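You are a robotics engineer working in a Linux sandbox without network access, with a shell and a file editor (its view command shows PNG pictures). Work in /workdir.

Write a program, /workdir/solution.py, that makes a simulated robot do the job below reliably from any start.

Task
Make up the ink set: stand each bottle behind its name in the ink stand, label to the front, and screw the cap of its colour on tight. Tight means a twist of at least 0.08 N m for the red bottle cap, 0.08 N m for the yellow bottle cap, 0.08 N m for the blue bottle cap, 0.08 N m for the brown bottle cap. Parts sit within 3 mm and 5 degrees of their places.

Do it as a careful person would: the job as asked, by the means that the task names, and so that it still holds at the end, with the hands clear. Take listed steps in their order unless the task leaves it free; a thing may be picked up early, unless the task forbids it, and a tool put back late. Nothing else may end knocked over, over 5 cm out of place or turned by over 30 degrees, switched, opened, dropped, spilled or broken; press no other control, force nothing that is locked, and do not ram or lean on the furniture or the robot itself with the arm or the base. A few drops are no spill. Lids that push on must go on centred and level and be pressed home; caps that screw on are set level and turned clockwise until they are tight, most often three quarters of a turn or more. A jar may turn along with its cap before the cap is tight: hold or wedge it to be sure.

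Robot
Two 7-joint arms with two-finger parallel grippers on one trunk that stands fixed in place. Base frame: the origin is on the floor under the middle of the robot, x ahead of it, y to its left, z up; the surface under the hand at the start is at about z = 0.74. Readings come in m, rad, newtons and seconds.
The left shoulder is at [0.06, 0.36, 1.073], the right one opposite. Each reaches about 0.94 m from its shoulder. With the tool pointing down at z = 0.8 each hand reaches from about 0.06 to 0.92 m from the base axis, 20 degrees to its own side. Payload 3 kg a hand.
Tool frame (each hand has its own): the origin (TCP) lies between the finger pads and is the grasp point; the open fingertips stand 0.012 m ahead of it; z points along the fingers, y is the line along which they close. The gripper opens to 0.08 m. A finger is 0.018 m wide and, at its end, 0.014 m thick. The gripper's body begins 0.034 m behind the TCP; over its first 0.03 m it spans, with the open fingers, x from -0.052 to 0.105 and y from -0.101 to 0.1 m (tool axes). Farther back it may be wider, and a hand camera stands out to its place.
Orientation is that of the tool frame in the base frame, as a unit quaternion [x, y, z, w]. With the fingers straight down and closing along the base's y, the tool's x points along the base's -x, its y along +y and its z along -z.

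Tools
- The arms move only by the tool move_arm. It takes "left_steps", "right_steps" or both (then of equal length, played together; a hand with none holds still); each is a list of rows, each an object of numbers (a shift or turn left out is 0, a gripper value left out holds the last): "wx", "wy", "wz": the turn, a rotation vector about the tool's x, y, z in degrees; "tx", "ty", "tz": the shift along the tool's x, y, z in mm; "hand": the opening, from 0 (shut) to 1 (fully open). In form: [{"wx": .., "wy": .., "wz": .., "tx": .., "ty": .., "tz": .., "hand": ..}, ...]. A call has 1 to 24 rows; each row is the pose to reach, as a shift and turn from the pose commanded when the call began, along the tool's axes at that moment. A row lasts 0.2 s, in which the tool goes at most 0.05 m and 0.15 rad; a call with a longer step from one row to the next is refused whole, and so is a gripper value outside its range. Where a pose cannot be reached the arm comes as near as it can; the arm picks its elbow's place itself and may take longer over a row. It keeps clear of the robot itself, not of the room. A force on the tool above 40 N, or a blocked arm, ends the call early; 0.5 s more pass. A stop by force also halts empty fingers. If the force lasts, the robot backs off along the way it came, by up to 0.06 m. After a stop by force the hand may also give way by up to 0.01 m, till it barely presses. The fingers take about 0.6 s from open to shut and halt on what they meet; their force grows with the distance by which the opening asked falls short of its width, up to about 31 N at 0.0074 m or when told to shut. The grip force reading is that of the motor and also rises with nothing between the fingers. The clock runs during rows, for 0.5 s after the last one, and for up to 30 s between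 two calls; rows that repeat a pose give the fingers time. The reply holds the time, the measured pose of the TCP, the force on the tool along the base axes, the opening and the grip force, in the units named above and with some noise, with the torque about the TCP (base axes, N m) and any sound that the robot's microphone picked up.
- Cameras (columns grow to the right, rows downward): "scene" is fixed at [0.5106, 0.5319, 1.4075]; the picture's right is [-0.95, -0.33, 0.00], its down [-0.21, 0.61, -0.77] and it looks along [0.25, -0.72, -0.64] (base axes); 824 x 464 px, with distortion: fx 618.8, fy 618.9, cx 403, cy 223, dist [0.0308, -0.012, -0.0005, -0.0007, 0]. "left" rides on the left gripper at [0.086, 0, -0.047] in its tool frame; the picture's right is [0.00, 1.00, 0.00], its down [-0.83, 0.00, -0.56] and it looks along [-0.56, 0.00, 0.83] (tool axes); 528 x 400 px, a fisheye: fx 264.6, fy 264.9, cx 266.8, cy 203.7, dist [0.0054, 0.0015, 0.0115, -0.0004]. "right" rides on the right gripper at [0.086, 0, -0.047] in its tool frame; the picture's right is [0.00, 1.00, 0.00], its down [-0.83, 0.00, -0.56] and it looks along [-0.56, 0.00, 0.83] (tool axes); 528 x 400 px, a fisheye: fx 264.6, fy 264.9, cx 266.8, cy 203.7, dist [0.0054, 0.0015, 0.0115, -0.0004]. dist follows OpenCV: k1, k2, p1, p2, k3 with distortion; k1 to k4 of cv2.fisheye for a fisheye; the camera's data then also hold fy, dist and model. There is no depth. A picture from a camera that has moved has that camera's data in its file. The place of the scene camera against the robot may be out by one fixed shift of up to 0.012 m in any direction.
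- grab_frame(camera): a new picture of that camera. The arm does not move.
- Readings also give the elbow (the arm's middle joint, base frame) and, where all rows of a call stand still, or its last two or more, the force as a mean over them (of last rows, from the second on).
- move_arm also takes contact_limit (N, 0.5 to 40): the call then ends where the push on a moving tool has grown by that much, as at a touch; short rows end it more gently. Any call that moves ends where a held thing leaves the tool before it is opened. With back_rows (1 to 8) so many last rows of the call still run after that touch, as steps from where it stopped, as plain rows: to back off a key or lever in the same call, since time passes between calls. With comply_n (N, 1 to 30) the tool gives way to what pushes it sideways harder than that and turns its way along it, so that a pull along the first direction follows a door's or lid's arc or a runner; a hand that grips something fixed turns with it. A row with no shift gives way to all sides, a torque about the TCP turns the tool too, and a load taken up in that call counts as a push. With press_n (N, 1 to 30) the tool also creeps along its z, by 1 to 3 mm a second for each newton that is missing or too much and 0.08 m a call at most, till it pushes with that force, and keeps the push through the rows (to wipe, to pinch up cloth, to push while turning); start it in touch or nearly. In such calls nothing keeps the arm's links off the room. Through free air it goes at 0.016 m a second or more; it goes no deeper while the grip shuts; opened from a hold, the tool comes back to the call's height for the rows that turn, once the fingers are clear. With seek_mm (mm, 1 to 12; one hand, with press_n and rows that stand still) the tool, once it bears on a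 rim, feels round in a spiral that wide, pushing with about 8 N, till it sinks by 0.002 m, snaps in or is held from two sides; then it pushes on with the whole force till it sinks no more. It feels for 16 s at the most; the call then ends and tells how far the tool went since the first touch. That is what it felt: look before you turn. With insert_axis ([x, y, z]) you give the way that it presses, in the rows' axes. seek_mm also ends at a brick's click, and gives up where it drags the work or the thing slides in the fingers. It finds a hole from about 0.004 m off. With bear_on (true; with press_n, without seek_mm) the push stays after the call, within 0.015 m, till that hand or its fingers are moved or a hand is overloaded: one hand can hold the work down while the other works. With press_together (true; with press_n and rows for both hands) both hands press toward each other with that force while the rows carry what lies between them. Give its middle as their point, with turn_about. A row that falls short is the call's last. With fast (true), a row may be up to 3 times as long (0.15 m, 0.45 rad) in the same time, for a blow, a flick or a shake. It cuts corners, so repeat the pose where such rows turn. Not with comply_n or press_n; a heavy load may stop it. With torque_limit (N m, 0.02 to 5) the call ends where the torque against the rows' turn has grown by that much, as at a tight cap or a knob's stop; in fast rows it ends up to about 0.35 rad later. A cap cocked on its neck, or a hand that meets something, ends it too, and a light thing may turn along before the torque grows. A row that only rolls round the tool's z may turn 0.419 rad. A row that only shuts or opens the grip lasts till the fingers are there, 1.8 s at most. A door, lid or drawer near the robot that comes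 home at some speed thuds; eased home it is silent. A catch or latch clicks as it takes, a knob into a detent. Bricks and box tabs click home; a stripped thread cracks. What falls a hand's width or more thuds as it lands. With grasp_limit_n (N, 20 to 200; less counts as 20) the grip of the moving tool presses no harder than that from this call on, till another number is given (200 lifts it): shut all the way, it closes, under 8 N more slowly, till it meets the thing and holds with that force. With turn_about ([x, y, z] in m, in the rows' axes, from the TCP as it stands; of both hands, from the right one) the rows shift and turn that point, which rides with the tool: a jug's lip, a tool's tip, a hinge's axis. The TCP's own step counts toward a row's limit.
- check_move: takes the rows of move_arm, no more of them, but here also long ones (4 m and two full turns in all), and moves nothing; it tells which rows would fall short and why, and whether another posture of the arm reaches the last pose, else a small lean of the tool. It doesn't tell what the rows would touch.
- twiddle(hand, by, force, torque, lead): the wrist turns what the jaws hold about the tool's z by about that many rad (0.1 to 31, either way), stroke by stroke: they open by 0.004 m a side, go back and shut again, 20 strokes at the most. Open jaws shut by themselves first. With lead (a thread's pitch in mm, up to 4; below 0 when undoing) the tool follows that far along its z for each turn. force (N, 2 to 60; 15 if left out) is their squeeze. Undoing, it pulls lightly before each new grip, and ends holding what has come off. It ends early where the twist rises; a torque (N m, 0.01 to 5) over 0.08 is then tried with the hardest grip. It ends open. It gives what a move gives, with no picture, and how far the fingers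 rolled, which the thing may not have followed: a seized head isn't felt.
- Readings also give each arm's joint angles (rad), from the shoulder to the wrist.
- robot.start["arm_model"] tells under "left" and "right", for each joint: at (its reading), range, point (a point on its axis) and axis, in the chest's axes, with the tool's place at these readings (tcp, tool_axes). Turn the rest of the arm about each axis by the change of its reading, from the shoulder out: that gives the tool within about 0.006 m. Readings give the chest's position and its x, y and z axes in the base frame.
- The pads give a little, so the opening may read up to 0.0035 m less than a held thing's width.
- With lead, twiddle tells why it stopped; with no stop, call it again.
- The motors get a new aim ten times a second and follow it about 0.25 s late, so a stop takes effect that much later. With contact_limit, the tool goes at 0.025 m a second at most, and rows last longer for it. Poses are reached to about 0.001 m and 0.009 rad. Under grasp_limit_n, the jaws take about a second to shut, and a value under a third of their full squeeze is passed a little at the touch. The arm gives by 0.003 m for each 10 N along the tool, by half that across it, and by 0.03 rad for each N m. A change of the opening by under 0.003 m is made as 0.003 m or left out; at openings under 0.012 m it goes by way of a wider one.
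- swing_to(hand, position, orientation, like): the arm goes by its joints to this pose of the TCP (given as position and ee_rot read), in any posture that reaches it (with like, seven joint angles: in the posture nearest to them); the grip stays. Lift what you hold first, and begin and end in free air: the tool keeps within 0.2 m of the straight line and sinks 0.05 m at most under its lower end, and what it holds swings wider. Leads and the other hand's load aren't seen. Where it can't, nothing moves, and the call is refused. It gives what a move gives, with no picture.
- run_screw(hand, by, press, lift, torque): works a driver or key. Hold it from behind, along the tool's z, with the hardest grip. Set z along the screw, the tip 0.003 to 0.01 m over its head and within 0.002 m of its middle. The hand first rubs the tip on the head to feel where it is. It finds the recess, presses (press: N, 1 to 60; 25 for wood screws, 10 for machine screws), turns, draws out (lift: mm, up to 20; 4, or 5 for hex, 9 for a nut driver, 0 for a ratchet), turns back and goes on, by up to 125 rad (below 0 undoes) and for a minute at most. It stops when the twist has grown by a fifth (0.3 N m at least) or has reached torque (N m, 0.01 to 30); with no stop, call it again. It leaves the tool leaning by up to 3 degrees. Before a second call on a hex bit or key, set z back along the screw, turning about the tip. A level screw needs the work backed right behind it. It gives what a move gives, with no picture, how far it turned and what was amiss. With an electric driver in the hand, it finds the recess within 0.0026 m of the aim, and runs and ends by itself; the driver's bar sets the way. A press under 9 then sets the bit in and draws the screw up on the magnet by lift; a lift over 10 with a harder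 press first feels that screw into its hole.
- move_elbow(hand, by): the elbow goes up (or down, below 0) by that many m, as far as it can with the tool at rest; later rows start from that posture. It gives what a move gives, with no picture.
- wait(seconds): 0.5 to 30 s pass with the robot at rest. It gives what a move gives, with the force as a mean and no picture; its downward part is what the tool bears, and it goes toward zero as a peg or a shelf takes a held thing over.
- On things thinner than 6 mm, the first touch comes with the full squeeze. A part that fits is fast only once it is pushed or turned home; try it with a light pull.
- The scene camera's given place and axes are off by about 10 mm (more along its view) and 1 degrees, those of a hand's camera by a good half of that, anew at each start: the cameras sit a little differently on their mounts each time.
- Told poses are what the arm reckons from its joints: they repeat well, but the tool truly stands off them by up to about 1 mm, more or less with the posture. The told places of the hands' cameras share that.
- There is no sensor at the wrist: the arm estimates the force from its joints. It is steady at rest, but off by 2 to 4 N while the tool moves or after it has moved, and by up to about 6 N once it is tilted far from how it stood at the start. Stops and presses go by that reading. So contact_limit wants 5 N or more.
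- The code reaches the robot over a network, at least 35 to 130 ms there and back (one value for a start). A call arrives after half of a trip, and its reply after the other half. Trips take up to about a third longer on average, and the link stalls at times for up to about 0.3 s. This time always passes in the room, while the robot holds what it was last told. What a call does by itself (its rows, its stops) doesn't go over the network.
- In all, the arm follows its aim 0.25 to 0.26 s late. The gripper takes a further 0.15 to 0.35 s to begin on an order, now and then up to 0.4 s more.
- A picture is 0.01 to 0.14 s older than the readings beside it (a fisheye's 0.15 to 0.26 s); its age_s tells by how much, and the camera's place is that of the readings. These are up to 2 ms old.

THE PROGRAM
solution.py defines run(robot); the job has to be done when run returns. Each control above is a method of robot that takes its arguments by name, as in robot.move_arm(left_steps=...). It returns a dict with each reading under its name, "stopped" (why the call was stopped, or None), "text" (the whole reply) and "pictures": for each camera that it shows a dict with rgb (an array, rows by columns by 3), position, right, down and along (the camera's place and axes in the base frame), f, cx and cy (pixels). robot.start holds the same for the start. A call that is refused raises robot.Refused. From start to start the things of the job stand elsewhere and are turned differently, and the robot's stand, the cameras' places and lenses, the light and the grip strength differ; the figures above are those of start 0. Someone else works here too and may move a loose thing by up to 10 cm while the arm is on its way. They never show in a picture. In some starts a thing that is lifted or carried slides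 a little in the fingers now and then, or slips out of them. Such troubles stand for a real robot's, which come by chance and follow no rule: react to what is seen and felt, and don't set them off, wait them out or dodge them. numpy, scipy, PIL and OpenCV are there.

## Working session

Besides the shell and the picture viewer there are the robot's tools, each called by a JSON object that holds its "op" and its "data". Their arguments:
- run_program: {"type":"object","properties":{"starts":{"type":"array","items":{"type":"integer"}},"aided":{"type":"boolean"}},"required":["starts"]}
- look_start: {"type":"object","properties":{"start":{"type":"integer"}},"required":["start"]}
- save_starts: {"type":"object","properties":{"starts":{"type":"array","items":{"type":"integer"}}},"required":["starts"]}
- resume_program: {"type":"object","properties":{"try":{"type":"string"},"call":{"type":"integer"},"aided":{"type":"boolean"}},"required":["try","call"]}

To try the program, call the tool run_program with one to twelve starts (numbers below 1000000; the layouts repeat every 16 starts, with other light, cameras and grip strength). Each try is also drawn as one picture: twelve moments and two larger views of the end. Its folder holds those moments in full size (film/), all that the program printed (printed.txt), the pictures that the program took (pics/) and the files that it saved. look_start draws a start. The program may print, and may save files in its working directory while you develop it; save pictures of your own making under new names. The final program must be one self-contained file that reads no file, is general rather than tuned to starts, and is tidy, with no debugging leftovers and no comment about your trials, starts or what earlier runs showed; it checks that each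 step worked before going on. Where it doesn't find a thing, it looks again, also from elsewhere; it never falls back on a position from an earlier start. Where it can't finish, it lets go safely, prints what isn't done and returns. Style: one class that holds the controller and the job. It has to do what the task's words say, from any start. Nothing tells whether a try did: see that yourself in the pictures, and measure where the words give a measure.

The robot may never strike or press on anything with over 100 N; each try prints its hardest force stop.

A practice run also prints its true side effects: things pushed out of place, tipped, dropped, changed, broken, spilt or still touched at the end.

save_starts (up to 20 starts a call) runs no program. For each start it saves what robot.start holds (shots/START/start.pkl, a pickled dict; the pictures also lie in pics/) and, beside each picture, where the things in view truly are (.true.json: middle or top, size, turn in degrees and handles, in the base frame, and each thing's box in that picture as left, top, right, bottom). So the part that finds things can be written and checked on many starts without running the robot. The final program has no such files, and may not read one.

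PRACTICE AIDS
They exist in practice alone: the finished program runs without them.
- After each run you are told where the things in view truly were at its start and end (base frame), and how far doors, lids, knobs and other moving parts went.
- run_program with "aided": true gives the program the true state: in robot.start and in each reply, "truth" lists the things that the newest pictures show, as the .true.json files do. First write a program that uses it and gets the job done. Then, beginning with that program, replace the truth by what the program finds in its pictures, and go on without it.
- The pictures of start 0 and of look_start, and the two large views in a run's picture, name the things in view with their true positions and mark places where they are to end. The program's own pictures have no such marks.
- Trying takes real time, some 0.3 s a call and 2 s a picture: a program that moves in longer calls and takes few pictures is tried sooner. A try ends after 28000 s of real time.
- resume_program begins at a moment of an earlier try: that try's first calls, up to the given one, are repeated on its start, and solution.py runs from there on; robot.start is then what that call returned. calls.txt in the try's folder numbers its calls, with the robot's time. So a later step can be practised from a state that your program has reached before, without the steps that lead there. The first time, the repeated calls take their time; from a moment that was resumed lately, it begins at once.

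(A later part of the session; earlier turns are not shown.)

```bash
cd /workdir && wc -l runs/011_start17/trace.txt 2>/dev/null; ls runs/011_start17; grep -v "measure\|stand view" runs/011_start17/trace.txt | cut -c1-230 | sed -n 1,200p; cat dev/replay.py
```

```text
476 runs/011_start17/trace.txt
calls.txt
film
film.png
log.pkl
pics
printed.txt
solution.py
trace.txt
  17.8  FIND_STAND = (array([734., -70., 768.,   0.]), '') 
  35.5  CALIBRATE right = (array([730.5, -70.6, 768. ,   0.1]), array([ 0.8,  0.3,  0.2,  9. , -1.9,  0.9])) 
  53.7  CALIBRATE left = (array([730.4, -70.4, 768. ,  -0. ]), array([ 0.7, -3. , -0.2,  0.4,  2.4, -3.1])) 
  53.7  NOTE view0 red bottle None -> [656.  202.9 740. ] 20.3825
  53.7  NOTE view0 yellow bottle None -> [659.5  24.5 740. ] None
  53.7  NOTE view0 blue bottle None -> [635.4 118.4 740. ] 16.6368
  53.7  NOTE view0 brown bottle None -> [711.9 107.6 740. ] None
  53.7  NOTE view1 red cap None -> [ 550.5 -242.3  740. ] None
  53.7  NOTE view1 yellow cap None -> [ 622.9 -163.4  740. ] None
  53.7  NOTE view1 blue cap None -> [ 708.6 -254.   740. ] None
  53.7  NOTE view1 brown cap None -> [ 661.5 -209.1  740. ] None
  53.7  NOTE view2 brown bottle [711.9 107.6 740. ] -> [712.1 107.7 740. ] 12.2314
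  60.8  LOOK_FROM left [659.5  24.8 865.   60.8   0.    0. ] = None 
  64.7   NOTE view11 yellow bottle [659.6  25.3 740. ] -> [659.2  24.9 740. ] -13.2775
  64.7  LOOK_FROM left [659.6  25.3 865.  -29.2   0.    0. ] = None 
  64.7  PLAN (red bottle,yellow bottle,blue bottle,brown bottle) = plan(yellow bottle left home [659.2  24.9 808.5 -13.3   0.    0. ] -> [730.4 -44.4 816.5  -0.    0.    0. ]) cpu 0.1
  74.7  PICK = True 
  78.7  SLID view16 [-0.6 -0.2  0.7] [-0.1  0.3  0.7]
  82.7  LOWER [730.9 -43.7 816.5  -0.7   0.5   0. ] = 0.0006 
  85.2  RELEASE placed 0.0370 = None 
  85.2  CHECK_BOTTLE view17 yellow bottle = True 
  85.2  PLAN (red bottle,blue bottle,brown bottle) = plan(brown bottle right home [710.8 107.7 809.6  12.1   8.    0. ] -> [ 730.4 -148.   817.6   -0.     8.     0. ]) cpu 0.1
 108.4  PICK = False 
 109.8  NOTE view22 brown bottle None -> [711.5 107.6 740. ] 12.7252
 109.8  PLAN (red bottle,blue bottle,brown bottle) = plan(blue bottle right home [635.1 119.2 809.6  36.5   8.    0. ] -> [730.4 -96.  817.6  20.    8.    0. ]) cpu 0.1
 119.2  PICK = True 
 128.2   MOVE right False [728.7 -96.5 816.7  17.9   7.8   0. ] err [ 0.4 -0.4  1. ] [ 0.2  0.  -0. ] F [-1.4, 0.4, 1.3] Tz 0.08 op 0.019 stopped in row 1 (right hand): the force on the tool changed by as muc 
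 128.2  LOWER [728.7 -96.5 817.7  17.9   7.8   0. ] = 0.0000 
 130.9  RELEASE placed 0.0370 = None 
 130.9  CHECK_BOTTLE view28 blue bottle = True 
 130.9  PLAN (red bottle,brown bottle) = plan(red bottle left home [655.6 202.8 809.6 -10.    8.    0. ] -> [730.3   7.8 817.6 -30.    8.    0. ]) cpu 0.1
 148.0  PICK = True 
 153.2  SLID view33 [ 1.3 -1.1  0.2] [-1.4 -2.   0.2]
 157.6   MOVE left False [732.8   6.3 815.7 -31.6   5.5   0. ] err [-0.3  0.1  1.8] [-0.  -0.1 -0.2] F [-1.3, 0.7, 2.0] Tz 0.32 op 0.019 stopped in row 1 (left hand): the force on the tool changed by as much 
 157.6  LOWER [732.8   6.3 816.7 -31.6   5.5   0. ] = 0.0008 
 160.2  RELEASE placed 0.0370 = None 
 160.2  CHECK_BOTTLE view34 red bottle = True 
 160.2  PLAN (brown bottle) = plan(brown bottle right home [711.5 107.6 809.6  22.7   8.    0. ] -> [ 729.7 -148.8  817.6    9.7    8.     0. ]) cpu 0.0
 180.2  PICK = True 
 187.4  SLID view39 [ 0.9 -0.2 -0.8] [-0.1  0.2  0. ]
 190.2  LOWER [ 727.  -148.5  819.     9.5    8.4    0. ] = -0.0002 
 192.9  RELEASE placed 0.0370 = None 
 192.9  CHECK_BOTTLE view40 brown bottle = True 
 192.9  PLAN (red cap,yellow cap,blue cap,brown cap) = plan(yellow cap right home [ 622.8 -162.5  754.    10.     0.     0. ] -> [729.6 -44.4 825.   30.    0.    0. ]) cpu 0.2
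 202.8  PICK = True 
 213.5  LOWER [ 621.6 -162.3  754.7   10.     0.3    0. ] = -0.0001 
 216.2  RELEASE loose 0.0460 = None 
 216.2  PLAN (red cap,yellow cap,blue cap,brown cap) = plan(brown cap right home [ 661.  -208.9  754.    10.     0.     0. ] -> [ 730.  -148.4  825.    20.     0.     0. ]) cpu 0.2
 225.4  PICK = True 
 229.8  SLID view51 [-0.9 -0.4 -0.2] [-0.8  2.4  0. ]
 233.1  SLID view52 [ 0.9 -0.  -0.2] [ 0.4 -2.2 -0. ]
 235.7   MOVE right False [ 661.2 -208.4  753.8   10.     0.5    0. ] err [-0.3  0.4  0.3] [ 0.1 -0.3  0.2] F [0.2, 0.6, 0.7] Tz -0.06 op 0.0268 stopped in row 1 (right hand): the force on the tool changed by as muc 
 235.7  LOWER [ 661.2 -208.4  754.8   10.     0.5    0. ] = -0.0007 
 238.4  RELEASE loose 0.0460 = None 
 238.4  PLAN (red cap,yellow cap,blue cap,brown cap) = plan(red cap left home [ 550.  -241.9  754.   -50.     0.     0. ] -> [729.7   7.2 825.  -30.    0.    0. ]) cpu 0.2
 256.3   MOVE left False [ 550.1 -241.9  780.   -50.     0.     0. ] err [-3.9  0.1  0.2] [ 0.1  0.2 -0.2] F [-0.4, 0.5, 2.3] Tz -0.02 op 0.046  
 256.3  PICK = False 
 257.7  PLAN (red cap,yellow cap,blue cap,brown cap) = plan(blue cap right home [ 708.9 -253.6  754.    40.     0.     0. ] -> [729.7 -96.8 825.   20.    0.    0. ]) cpu 0.2
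 276.5  PICK = True 
 281.2  SLID view58 [-0.9 -0.5  0.8] [-0.2  0.5  0. ]
 284.9  SLID view59 [-0.2 -0.2 -0.2] [-1.2  1.4  0. ]
 287.2  LOWER [ 709.2 -252.9  753.7   40.     2.5    0. ] = 0.0007 
 289.9  RELEASE loose 0.0460 = None 
 289.9  PLAN (red cap,yellow cap,blue cap,brown cap) = plan(yellow cap right home [ 622.6 -163.7  754.    10.     0.     0. ] -> [729.7 -44.5 825.   30.    0.    0. ]) cpu 0.2
 299.8  PICK = True 
 310.5  LOWER [ 621.6 -163.5  753.8   10.     0.2    0. ] = -0.0002 
 313.2  RELEASE loose 0.0460 = None 
 313.2  PLAN (red cap,yellow cap,blue cap,brown cap) = plan(brown cap right home [ 660.5 -208.8  754.    10.     0.     0. ] -> [ 729.9 -148.6  825.    20.     0.     0. ]) cpu 0.2
 323.0  PICK = True 
 330.6  SLID view71 [ 1.   0.1 -0.4] [-0.2  1.   0. ]
 332.9  LOWER [ 659.3 -208.7  755.1   10.     1.4    0. ] = -0.0005 
 335.6  RELEASE loose 0.0460 = None 
 335.6  PLAN (red cap,yellow cap,blue cap,brown cap) = plan(red cap left home [ 549.9 -241.9  754.   -50.     0.     0. ] -> [729.7   7.6 825.  -30.    0.    0. ]) cpu 0.2
 355.8  PICK = True 
 362.7  SLID view76 [ 0.6 -0.4 -0.1] [-0.7 -1.2 -0. ]
 370.8  LOWER [ 550.3 -242.2  754.   -50.    -1.2    0. ] = -0.0001 
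 373.5  RELEASE loose 0.0460 = None 
 373.5  PLAN (red cap,yellow cap,blue cap,brown cap) = plan(blue cap right home [ 710.3 -253.   754.    40.     0.     0. ] -> [729.6 -96.6 825.   19.8   0.    0. ]) cpu 0.2
 393.3  PICK = True 
 404.5   MOVE right False [ 710.3 -252.8  753.3   40.     0.3    0. ] err [ 0.8 -0.2  0.8] [-0.  -0.2  0.3] F [-0.7, 0.5, 0.0] Tz 0.08 op 0.0269 stopped in row 1 (right hand): the force on the tool changed by as muc 
 404.5  LOWER [ 710.3 -252.8  754.3   40.     0.3    0. ] = -0.0002 
 407.0  RELEASE loose 0.0460 = None 
 407.0  PLAN (red cap,yellow cap,blue cap,brown cap) = plan(yellow cap right home [ 622.2 -163.1  754.    10.     0.     0. ] -> [729.7 -44.6 825.   30.    0.    0. ]) cpu 0.2
 417.0  PICK = True 
 428.2   MOVE right False [ 621.3 -162.8  752.8   10.     0.2    0. ] err [-0.3 -0.5  0.7] [ 0.2  0.  -0. ] F [-1.3, -0.7, 0.3] Tz -0.09 op 0.0268 stopped in row 1 (right hand): the force on the tool changed by as muc 
 428.2  LOWER [ 621.3 -162.8  753.8   10.     0.2    0. ] = -0.0003 
 430.9  RELEASE loose 0.0460 = None 
 430.9  PLAN (red cap,yellow cap,blue cap,brown cap) = plan(brown cap right home [ 660.1 -209.2  754.    10.     0.     0. ] -> [ 730.6 -148.6  825.    20.5    0.     0. ]) cpu 0.2
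 440.6  PICK = True 
 450.8   MOVE right False [ 660.  -209.   753.4   10.     0.2    0. ] err [ 0.1 -0.   1.2] [-0.1 -0.3  0.4] F [-0.7, 0.5, -0.1] Tz 0.01 op 0.0269 stopped in row 1 (right hand): the force on the tool changed by as muc 
 450.8  LOWER [ 660.  -209.   754.4   10.     0.2    0. ] = 0.0002 
 453.5  RELEASE loose 0.0460 = None 
 453.5  PLAN (red cap,yellow cap,blue cap,brown cap) = plan(red cap left home [ 550.2 -242.1  754.   -50.     0.     0. ] -> [729.3   7.4 825.  -29.9   0.    0. ]) cpu 0.2
 473.7  PICK = True 
 480.6  SLID view100 [ 0.7 -0.4  0.1] [-0.7 -1.3  0. ]
 489.0   MOVE left False [ 550.4 -242.3  752.1  -50.    -1.3    0. ] err [ 0.3 -0.4  1.2] [-0.3 -0.1 -0.2] F [-0.9, 1.4, 2.0] Tz 0.26 op 0.027 stopped in row 1 (left hand): the force on the tool changed by as much 
 489.0  LOWER [ 550.4 -242.3  753.1  -50.    -1.3    0. ] = 0.0002 
 491.5  RELEASE loose 0.0460 = None 
 491.5  PLAN (red cap,yellow cap,blue cap,brown cap) = plan(blue cap right home [ 711.2 -253.6  754.    40.     0.     0. ] -> [729.7 -96.7 825.   19.9   0.    0. ]) cpu 0.2
 492.5   NO ROUTE left [ 550.4 -242.3  783.2  -50.    -1.3    0. ] [ 500.  480. 1050.    0.    0.    0.]
 512.5  PICK = True 
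 517.3  SLID view106 [-0.3 -0.3  1. ] [-0.1  0.2  0. ]
 521.3  SLID view107 [ 0.6  0.3 -0.5] [ 0.3 -0.5 -0. ]
 524.0   MOVE right False [ 710.8 -253.3  753.7   40.    -0.2    0. ] err [0.2 0.9 1.3] [ 0.1 -0.3  0.4] F [-0.6, -0.6, -0.2] Tz 0.02 op 0.0269 stopped in row 1 (right hand): the force on the tool changed by as muc 
 524.0  LOWER [ 710.8 -253.3  754.7   40.    -0.2    0. ] = 0.0003 
 526.7  RELEASE loose 0.0460 = None 
 526.7  PLAN (red cap,yellow cap,blue cap,brown cap) = plan(yellow cap right home [ 621.5 -163.7  754.    10.     0.     0. ] -> [729.5 -44.5 825.   30.1   0.    0. ]) cpu 0.3
 530.4   NOTE view108 red cap [ 550.5 -242.5  740. ] -> [ 557.1 -237.   740. ] None
 536.7  PICK = True 
 541.9  SLID view112 [ 0.5 -0.  -0.5] [ 0.6 -1.1 -0.1]
 548.6   MOVE right False [ 620.6 -163.3  753.7   10.    -1.2    0. ] err [-0.2  0.9  0.1] [ 0.  -0.3  0.2] F [-0.8, -0.2, -0.3] Tz 0.09 op 0.0268 stopped in row 1 (right hand): the force on the tool changed by as muc 
 548.6  LOWER [ 620.6 -163.3  754.7   10.    -1.2    0. ] = -0.0009 
 551.1  RELEASE loose 0.0460 = None 
 551.1  PLAN (red cap,yellow cap,blue cap,brown cap) = plan(brown cap right home [ 660.2 -210.   754.    10.     0.     0. ] -> [ 729.7 -148.6  825.    20.     0.     0. ]) cpu 0.2
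 560.2  PICK = True 
 567.9  SLID view119 [ 1.1 -0.  -0.4] [-0.2  1.   0. ]
 570.2  LOWER [ 659.5 -209.6  754.6   10.     1.3    0. ] = -0.0004 
 573.3  RELEASE loose 0.0460 = None 
 573.3  PLAN (red cap,yellow cap,blue cap,brown cap) = plan(red cap left home [ 556.9 -236.9  754.   -50.     0.     0. ] -> [729.5   7.4 825.  -30.    0.    0. ]) cpu 0.2
 594.9  PICK = True 
 601.9  SLID view124 [ 0.9 -0.5  0. ] [-0.9 -1.6  0. ]
 607.6  SLID view125 [ 0.3 -0.3 -0.7] [-0.1 -0.1  0. ]
 610.3   MOVE left False [ 556.5 -236.5  752.1  -50.    -2.     0. ] err [0.9 0.6 0.4] [-0.1 -0.3  0.1] F [-0.4, 1.0, 3.5] Tz 0.33 op 0.027 stopped in row 1 (left hand): the force on the tool changed by as much 
 610.3  LOWER [ 556.5 -236.5  753.1  -50.    -2.     0. ] = -0.0006 
 613.4  RELEASE loose 0.0460 = None 
 613.4  PLAN (red cap,yellow cap,blue cap,brown cap) = plan(blue cap right home [ 711.7 -253.3  754.    40.     0.     0. ] -> [729.8 -96.5 825.   19.9   0.    0. ]) cpu 0.2
 614.4   NO ROUTE left [ 556.5 -236.5  782.5  -50.    -2.     0. ] [ 500.  480. 1050.    0.    0.    0.]
 626.6  PICK = False 
 628.1  PLAN (red cap,yellow cap,blue cap,brown cap) = plan(yellow cap right home [ 620.7 -162.7  754.    10.     0.     0. ] -> [729.9 -44.5 825.   29.9   0.    0. ]) cpu 0.2
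 637.8  PICK = True 
 649.3  LOWER [ 620.1 -162.5  754.3   10.     0.2    0. ] = -0.0000 
 652.0  RELEASE loose 0.0460 = None 
 652.0  PLAN (red cap,yellow cap,blue cap,brown cap) = plan(brown cap right home [ 659.6 -210.1  754.    10.     0.     0. ] -> [ 729.8 -148.6  825.    20.     0.     0. ]) cpu 0.3
 661.7  PICK = True 
 671.6  LOWER [ 659.4 -210.   754.9   10.     0.2    0. ] = -0.0002 
 674.3  RELEASE loose 0.0460 = None 
 674.3  PLAN (red cap,yellow cap,blue cap,brown cap) = plan(red cap left home [ 557.5 -236.   754.   -50.     0.     0. ] -> [729.5   7.4 825.  -30.    0.    0. ]) cpu 0.2
 694.5  PICK = True 
 701.4  SLID view143 [ 0.3 -0.4 -0.1] [-0.7 -1.1 -0. ]
 711.0  LOWER [ 557.6 -236.   754.1  -50.    -1.4    0. ] = -0.0003 
 713.7  RELEASE loose 0.0460 = None 
 713.7  PLAN (red cap,yellow cap,blue cap,brown cap) = plan(blue cap right home [ 712.1 -253.2  754.    50.     0.     0. ] -> [729.7 -96.5 825.   19.9   0.    0. ]) cpu 0.2
 714.7   NO ROUTE left [ 557.6 -236.   783.1  -50.    -1.4    0. ] [ 500.  480. 1050.    0.    0.    0.]
 733.0  PICK = True 
 743.8  LOWER [ 712.7 -252.4  754.7   50.     0.2    0. ] = -0.0005 
 746.5  RELEASE loose 0.0460 = None 
 746.5  PLAN (red cap,yellow cap,blue cap,brown cap) = plan(yellow cap right home [ 620.4 -161.7  754.    10.     0.     0. ] -> [729.7 -44.3 825.   30.    0.    0. ]) cpu 0.2
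 757.0  PICK = True 
 768.9   MOVE right False [ 619.9 -161.3  754.2   10.     0.4    0. ] err [-0.8  1.5  0.7] [-0.  -0.1  0.3] F [0.6, -0.8, -0.8] Tz -0.01 op 0.0269 stopped in row 1 (right hand): the force on the tool changed by as muc 
 768.9  LOWER [ 619.9 -161.3  755.2   10.     0.4    0. ] = -0.0003 
 771.4  RELEASE loose 0.0460 = None 
 771.4  PLAN (red cap,yellow cap,blue cap,brown cap) = plan(brown cap right home [ 659.9 -209.   754.    10.     0.     0. ] -> [ 729.9 -148.6  825.    20.     0.     0. ]) cpu 0.2
 781.0  PICK = True 
 785.4  SLID view161 [-0.8 -0.3  0.5] [-0.3  0.9 -0. ]
 788.6  SLID view162 [ 0.6 -0.1  0.4] [ 0.4 -2.3 -0. ]
 791.3   MOVE right False [ 660.1 -208.4  752.6   10.    -1.1    0. ] err [-0.4  2.1  1.9] [ 0.3 -0.6  0.6] F [0.7, -1.3, -0.6] Tz -0.07 op 0.0268 stopped in row 1 (right hand): the force on the tool changed by as muc 
 791.3  LOWER [ 660.1 -208.4  753.6   10.    -1.1    0. ] = 0.0009 
 794.0  RELEASE loose 0.0460 = None 
 794.0  PLAN (red cap,yellow cap,blue cap,brown cap) = plan(red cap left home [ 558.2 -235.9  754.   -50.     0.     0. ] -> [729.5   7.3 825.  -30.    0.    0. ]) cpu 0.3
 815.2  PICK = True 
 830.2  LOWER [ 557.3 -234.8  753.6  -50.     0.2    0. ] = -0.0002 
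 832.9  RELEASE loose 0.0460 = None 
 832.9  PLAN (red cap,yellow cap,blue cap,brown cap) = plan(blue cap right home [ 712.3 -252.1  754.    50.     0.     0. ] -> [729.6 -96.6 825.   19.9   0.    0. ]) cpu 0.2
 852.1  PICK = True 
 856.9  SLID view173 [ 1.1  0.1 -0.5] [ 0.7 -2.  -0.2]
 862.9  LOWER [ 712.6 -251.3  755.2   50.    -2.     0. ] = -0.0006 
 866.0  RELEASE loose 0.0460 = None 
 866.0  PLAN (red cap,yellow cap,blue cap,brown cap) = plan(yellow cap right home [ 619.9 -160.3  754.    10.     0.     0. ] -> [730.2 -44.4 825.   29.5   0.    0. ]) cpu 0.2
 876.1  PICK = True 
 886.8  LOWER [ 619.5 -159.9  754.5   10.     0.5    0. ] = -0.0002 
 889.3  RELEASE loose 0.0460 = None 
 889.3  PLAN (red cap,yellow cap,blue cap,brown cap) = plan(brown cap right home [ 660. -207.  754.   10.    0.    0.] -> [ 729.7 -148.3  825.    19.9    0.     0. ]) cpu 0.3
 899.0  PICK = True 
 906.6  SLID view186 [ 0.1 -0.1 -0.7] [-0.2  1.4 -0. ]
 908.9  LOWER [ 659.4 -206.7  754.9   10.     1.9    0. ] = -0.0006 
 911.6  RELEASE loose 0.0460 = None 
 911.6  PLAN (red cap,yellow cap,blue cap,brown cap) = plan(red cap left home [ 557.5 -234.8  754.   -50.     0.     0. ] -> [729.7   7.4 825.  -30.    0.    0. ]) cpu 0.3
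 932.0  PICK = True 
 944.9  SLID view192 [ 0.5 -0.6 -0.5] [-0.5 -0.4 -0. ]
 947.2  LOWER [ 556.1 -233.   754.   -50.    -0.4    0. ] = -0.0006 
 950.3  RELEASE loose 0.0460 = None 
 950.3  PLAN (red cap,yellow cap,blue cap,brown cap) = plan(blue cap right home [ 711. -251.  754.   50.    0.    0.] -> [729.7 -96.5 825.   19.9   0.    0. ]) cpu 0.2
 971.3  PICK = True 
 976.1  SLID view197 [ 1.1  0.2 -0.5] [ 0.5 -1.4 -0.1]
 982.1  LOWER [ 710.9 -250.8  754.9   50.    -1.2    0. ] = -0.0005 
 984.8  RELEASE loose 0.0460 = None 
 984.8  PLAN (red cap,yellow cap,blue cap,brown cap) = plan(yellow cap right home [ 619.5 -159.3  754.    10.     0.     0. ] -> [729.7 -44.3 825.   30.    0.    0. ]) cpu 0.2
 994.8  PICK = True 
1005.5  LOWER [ 618.7 -159.2  754.3   10.     0.5    0. ] = -0.0003 
1008.0  RELEASE loose 0.0460 = None 
1008.0  PLAN (red cap,blue cap,brown cap) = plan(brown cap right home [ 659.6 -205.3  754.    10.     0.     0. ] -> [ 729.6 -148.7  825.    20.     0.     0. ]) cpu 0.2
1017.3  PICK = True 
1021.7  SLID view209 [-0.5 -0.3  0. ] [-0.5  1.4 -0. ]
1024.9  SLID view210 [ 0.9 -0.   0.2] [ 0.3 -2.1 -0. ]
1027.5   MOVE right False [ 659.1 -204.9  753.4   10.    -0.4    0. ] err [-0.5  2.2  1.2] [-0.1 -0.2  0.3] F [0.4, -2.4, -0.1] Tz -0.07 op 0.0268 stopped in row 1 (right hand): the force on the tool changed by as muc 
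1027.5  LOWER [ 659.1 -204.9  754.4   10.    -0.4    0. ] = 0.0002 
1030.0  RELEASE loose 0.0460 = None 
1030.0  PLAN (red cap,blue cap) = plan(red cap left home [ 556.4 -233.4  754.   -50.     0.     0. ] -> [729.6   7.2 825.  -30.    0.    0. ]) cpu 0.1
1040.0   MOVE left False [ 556.4 -233.4  814.   -50.     0.     0. ] err [-22.2 226.8 236.8] [ 0.2 -0.6 15.4] F [-1.4, 1.2, 0.3] Tz 0.1 op 0.046  
1040.0  PICK = False 
import sys,pickle,numpy as np; sys.path.insert(0,'dev')
from inkv import *
from PIL import Image, ImageDraw
np.set_printoptions(precision=2,suppress=True,linewidth=200)
_cache={}
def log(run):
    if run not in _cache: _cache.clear(); _cache[run]=pickle.load(open(f'runs/{run}/log.pkl','rb'))
    return _cache[run]
def at(run,i):
    arm,o,s=log(run)[i]
    j=object.__new__(InkSetJob); j.__dict__.update(pickle.loads(s['snap'])); j.state=s
    j.robot=SimpleNamespace(grab_frame=lambda camera:o)
    return j,j.look(arm)
def overlay(j,v,edges,size=200,zoom=3,channel=None,reach=3,centre=None,screens=()):
    px=j.project(v,edges[:,0]); c=(px.mean(0) if centre is None else centre).astype(int); o=c-size//2
    im=Image.fromarray(v.rgb.astype(np.uint8)).crop((*o,*(o+size))).resize((size*zoom,)*2,Image.BICUBIC); d=ImageDraw.Draw(im)
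    e,n,g=j.find_edges(v,edges,reach,channel); vis=j.visible(v,edges[:,0],screens)
    for p,q,gg,ok in zip(px,e,g,vis):
        p=(p-o+.5)*zoom; q=(q-o+.5)*zoom
        d.ellipse([*(p-1.2),*(p+1.2)],fill=(0,255,0) if ok else (0,0,255))
        if ok and gg>3.5: d.ellipse([*(q-1),*(q+1)],fill=(255,0,255))
    return im.rotate(180)
def thing_edges(j,v,kind,foot,axes,label=True):
    e=silhouette(*CYLINDERS[kind],(j.camera(v)[0]-foot)@axes)
    return placed(np.vstack([e,LABEL_EDGES]) if kind=='bottle' and label else e,foot,axes)
def sheet(tiles,n=4,name='pics/m.png'):
    w,h=tiles[0].size; W=Image.new('RGB',(w*min(n,len(tiles)),h*((len(tiles)+n-1)//n)))
    for k,t in enumerate(tiles): W.paste(t,(w*(k%n),h*(k//n)))
    W.save(name)
```

```bash
cd /workdir; cat dev/expbase.py; grep -l check_move dev/*.py; tail -30 runs/011_start17/trace.txt | grep -v measure | cut -c1-250; ls runs
```

```text
import numpy as np, pickle, time
from scipy.spatial.transform import Rotation as R, Slerp
np.set_printoptions(precision=2,suppress=True,linewidth=200)
def down(yaw=0, lean=0, flip=False):
    return (R.from_euler('z',yaw,degrees=True)*R.from_euler('y',-lean,degrees=True)*R.from_quat([0,1,0,0])*R.from_euler('z',180 if flip else 0,degrees=True))
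class C:
    def __init__(s,robot):
        s.r=robot; s.o=robot.start; s.log=[]; s.truth={}; s.cmd={}
        s.upd(robot.start)
        for h in ['left','right']: s.cmd[h]=s.pose(h)
    def upd(s,o):
        for t in o.get('truth',[]) or []: s.truth[t['name']]=t
    def pose(s,h): return np.array(s.o[h+'_position']), R.from_quat(s.o[h+'_ee_rot'])
    def path(s,h,poses,hand=None,tag='',quiet=False,**kw):
        while poses:
            p0,r0=s.cmd[h]; rows=[]
            for p,rot in poses[:24]:
                a=r0.inv().apply(np.array(p)-p0)*1000; b=(r0.inv()*rot).as_rotvec(degrees=True)
                row=dict(tx=a[0],ty=a[1],tz=a[2],wx=b[0],wy=b[1],wz=b[2])
                if hand is not None: row['hand']=hand/0.08
                rows.append({k:float(v) for k,v in row.items()})
            p,rot=poses[:24][-1]; poses=poses[24:]
            s.o=s.r.move_arm(**{h+'_steps':rows},**kw); s.upd(s.o)
            s.cmd[h]=(np.array(p,float),rot)
            pm,rm=s.pose(h)
            if s.o['stopped'] or 'press_n' in kw or 'comply_n' in kw: s.cmd[h]=(pm,rm); poses=[]
        o=s.o
        extra=[l[:200] for l in o['text'].split('\n') if not l.startswith(('t:','left','right','chest','stopped'))]
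        if not quiet: print(f"{o['t']:.1f}",tag,h[0],pm*1000,'err',(pm-p)*1000,(rm*rot.inv()).as_rotvec(degrees=True),'F',o[h+'_ft_force'],'T',o[h+'_wrist_torque'],'op',o[h+'_opening'],o[h+'_grasp_force'],(o['stopped'] or '')[:90],extra or '')
        return o
    def move(s,h,p=None,rot=None,hand=None,step=0.04,astep=0.14,hold=1,**kw):
        p0,r0=s.cmd[h]
        p=p0 if p is None else np.array(p,float); rot=r0 if rot is None else rot
        w=(r0.inv()*rot).as_rotvec()
        n=int(max(np.linalg.norm(p-p0)/step,np.linalg.norm(w)/astep))+1
        return s.path(h,[(p0+(p-p0)*i/n,r0*R.from_rotvec(w*i/n)) for i in list(range(1,n+1))+[n]*hold],hand,**kw)
    def rel(s,h,d,**kw): return s.move(h,s.cmd[h][0]+np.array(d),**kw)
    def grab(s,h,name=None):
        o=s.r.grab_frame(camera=h); s.upd(o); s.log.append((h,dict(o),{k:v for k,v in s.o.items() if k!='pictures'}))
        if name: print('   pic',len(s.log)-1,[ (t['centre'],t['yaw'],t['tilt']) for t in o.get('truth',[]) if t['name'].startswith(name)])
        return o
    def T(s,n): return [t for k,t in s.truth.items() if k.startswith(n)][0]
    def save(s): pickle.dump(s.log,open('log.pkl','wb'))
1017.3  PICK = True 
1021.7  SLID view209 [-0.5 -0.3  0. ] [-0.5  1.4 -0. ]
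1021.7  stand view209 [-0.  -0.2  0.   0. ]
1024.9  SLID view210 [ 0.9 -0.   0.2] [ 0.3 -2.1 -0. ]
1027.5   MOVE right False [ 659.1 -204.9  753.4   10.    -0.4    0. ] err [-0.5  2.2  1.2] [-0.1 -0.2  0.3] F [0.4, -2.4, -0.1] Tz -0.07 op 0.0268 stopped in row 1 (right hand): the force on the tool changed by as muc 
1027.5  LOWER [ 659.1 -204.9  754.4   10.    -0.4    0. ] = 0.0002 
1030.0  RELEASE loose 0.0460 = None 
1030.0  PLAN (red cap,blue cap) = plan(red cap left home [ 556.4 -233.4  754.   -50.     0.     0. ] -> [729.6   7.2 825.  -30.    0.    0. ]) cpu 0.1
1040.0   MOVE left False [ 556.4 -233.4  814.   -50.     0.     0. ] err [-22.2 226.8 236.8] [ 0.2 -0.6 15.4] F [-1.4, 1.2, 0.3] Tz 0.1 op 0.046  
1040.0  PICK = False 
1041.3  PLAN (blue cap) = plan(blue cap right home [ 710.7 -249.9  754.    50.     0.     0. ] -> [729.6 -96.8 825.   20.    0.    0. ]) cpu 0.0
1056.8  PICK = True 
1061.6  stand view215 [-0.1  0.3  0.   0. ]
1068.0   MOVE right False [ 711.3 -249.2  753.    50.     0.4    0. ] err [-0.2  2.4  1. ] [ 0.3 -0.1  0.4] F [-2.0, -0.3, 0.2] Tz -0.06 op 0.0268 stopped in row 1 (right hand): the force on the tool changed by as muc 
1068.0  LOWER [ 711.3 -249.2  754.    50.     0.4    0. ] = 0.0000 
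1070.7  RELEASE loose 0.0460 = None 
Not done: the red cap is not screwed on tight; the yellow cap is not screwed on tight; the blue cap is not screwed on tight; the brown cap is not screwed on tight
002_start1
003_start1
004_start1
005_start1
006_start1
007_start12
008_start12
009_start32
009_start34
009_start35
009_start36
009_start38
009_start39
009_start41
009_start44
010_start12
011_start17
```

```bash
cd /workdir && tail -40 runs/011_start17/calls.txt | cut -c1-260; cat runs/011_start17/printed.txt | tail -5
```

```text
671 1013.8 s grab_frame
672 1015.8 s move_arm
673 1015.9 s grab_frame
674 1017.3 s move_arm
675 1017.3 s grab_frame
676 1018.5 s move_arm
677 1021.7 s move_arm
678 1021.7 s grab_frame
679 1024.9 s move_arm
680 1024.9 s grab_frame
681 1026.1 s move_arm
682 1027.5 s move_arm
683 1028.5 s move_arm
684 1030.0 s move_arm
685 1030.9 s move_arm
686 1033.7 s move_arm
687 1036.2 s move_arm
688 1040.0 s move_arm
689 1041.3 s move_arm
690 1042.1 s move_arm
691 1046.5 s move_arm
692 1051.0 s move_arm
693 1051.1 s grab_frame
694 1053.5 s move_arm
695 1053.5 s grab_frame
696 1055.6 s move_arm
697 1055.6 s grab_frame
698 1056.8 s move_arm
699 1056.8 s grab_frame
700 1058.0 s move_arm
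701 1061.6 s move_arm
702 1061.7 s grab_frame
703 1065.3 s move_arm
704 1065.4 s grab_frame
705 1066.6 s move_arm
706 1068.0 s move_arm
707 1069.1 s move_arm
708 1070.7 s move_arm
709 1073.8 s move_arm
710 1076.3 s move_arm
{'SLID': 25, 'DROPPED': 0, 'NO ROUTE': 3, 'NOT SEEN': 0, 'PICK = False': 4, 'LOOK_FROM': 2, 'LOWER': 33} Not done: the red cap is not screwed on tight; the yellow cap is not screwed on tight; the blue cap is not screwed on tight; the brown cap is not screwed on tight
```

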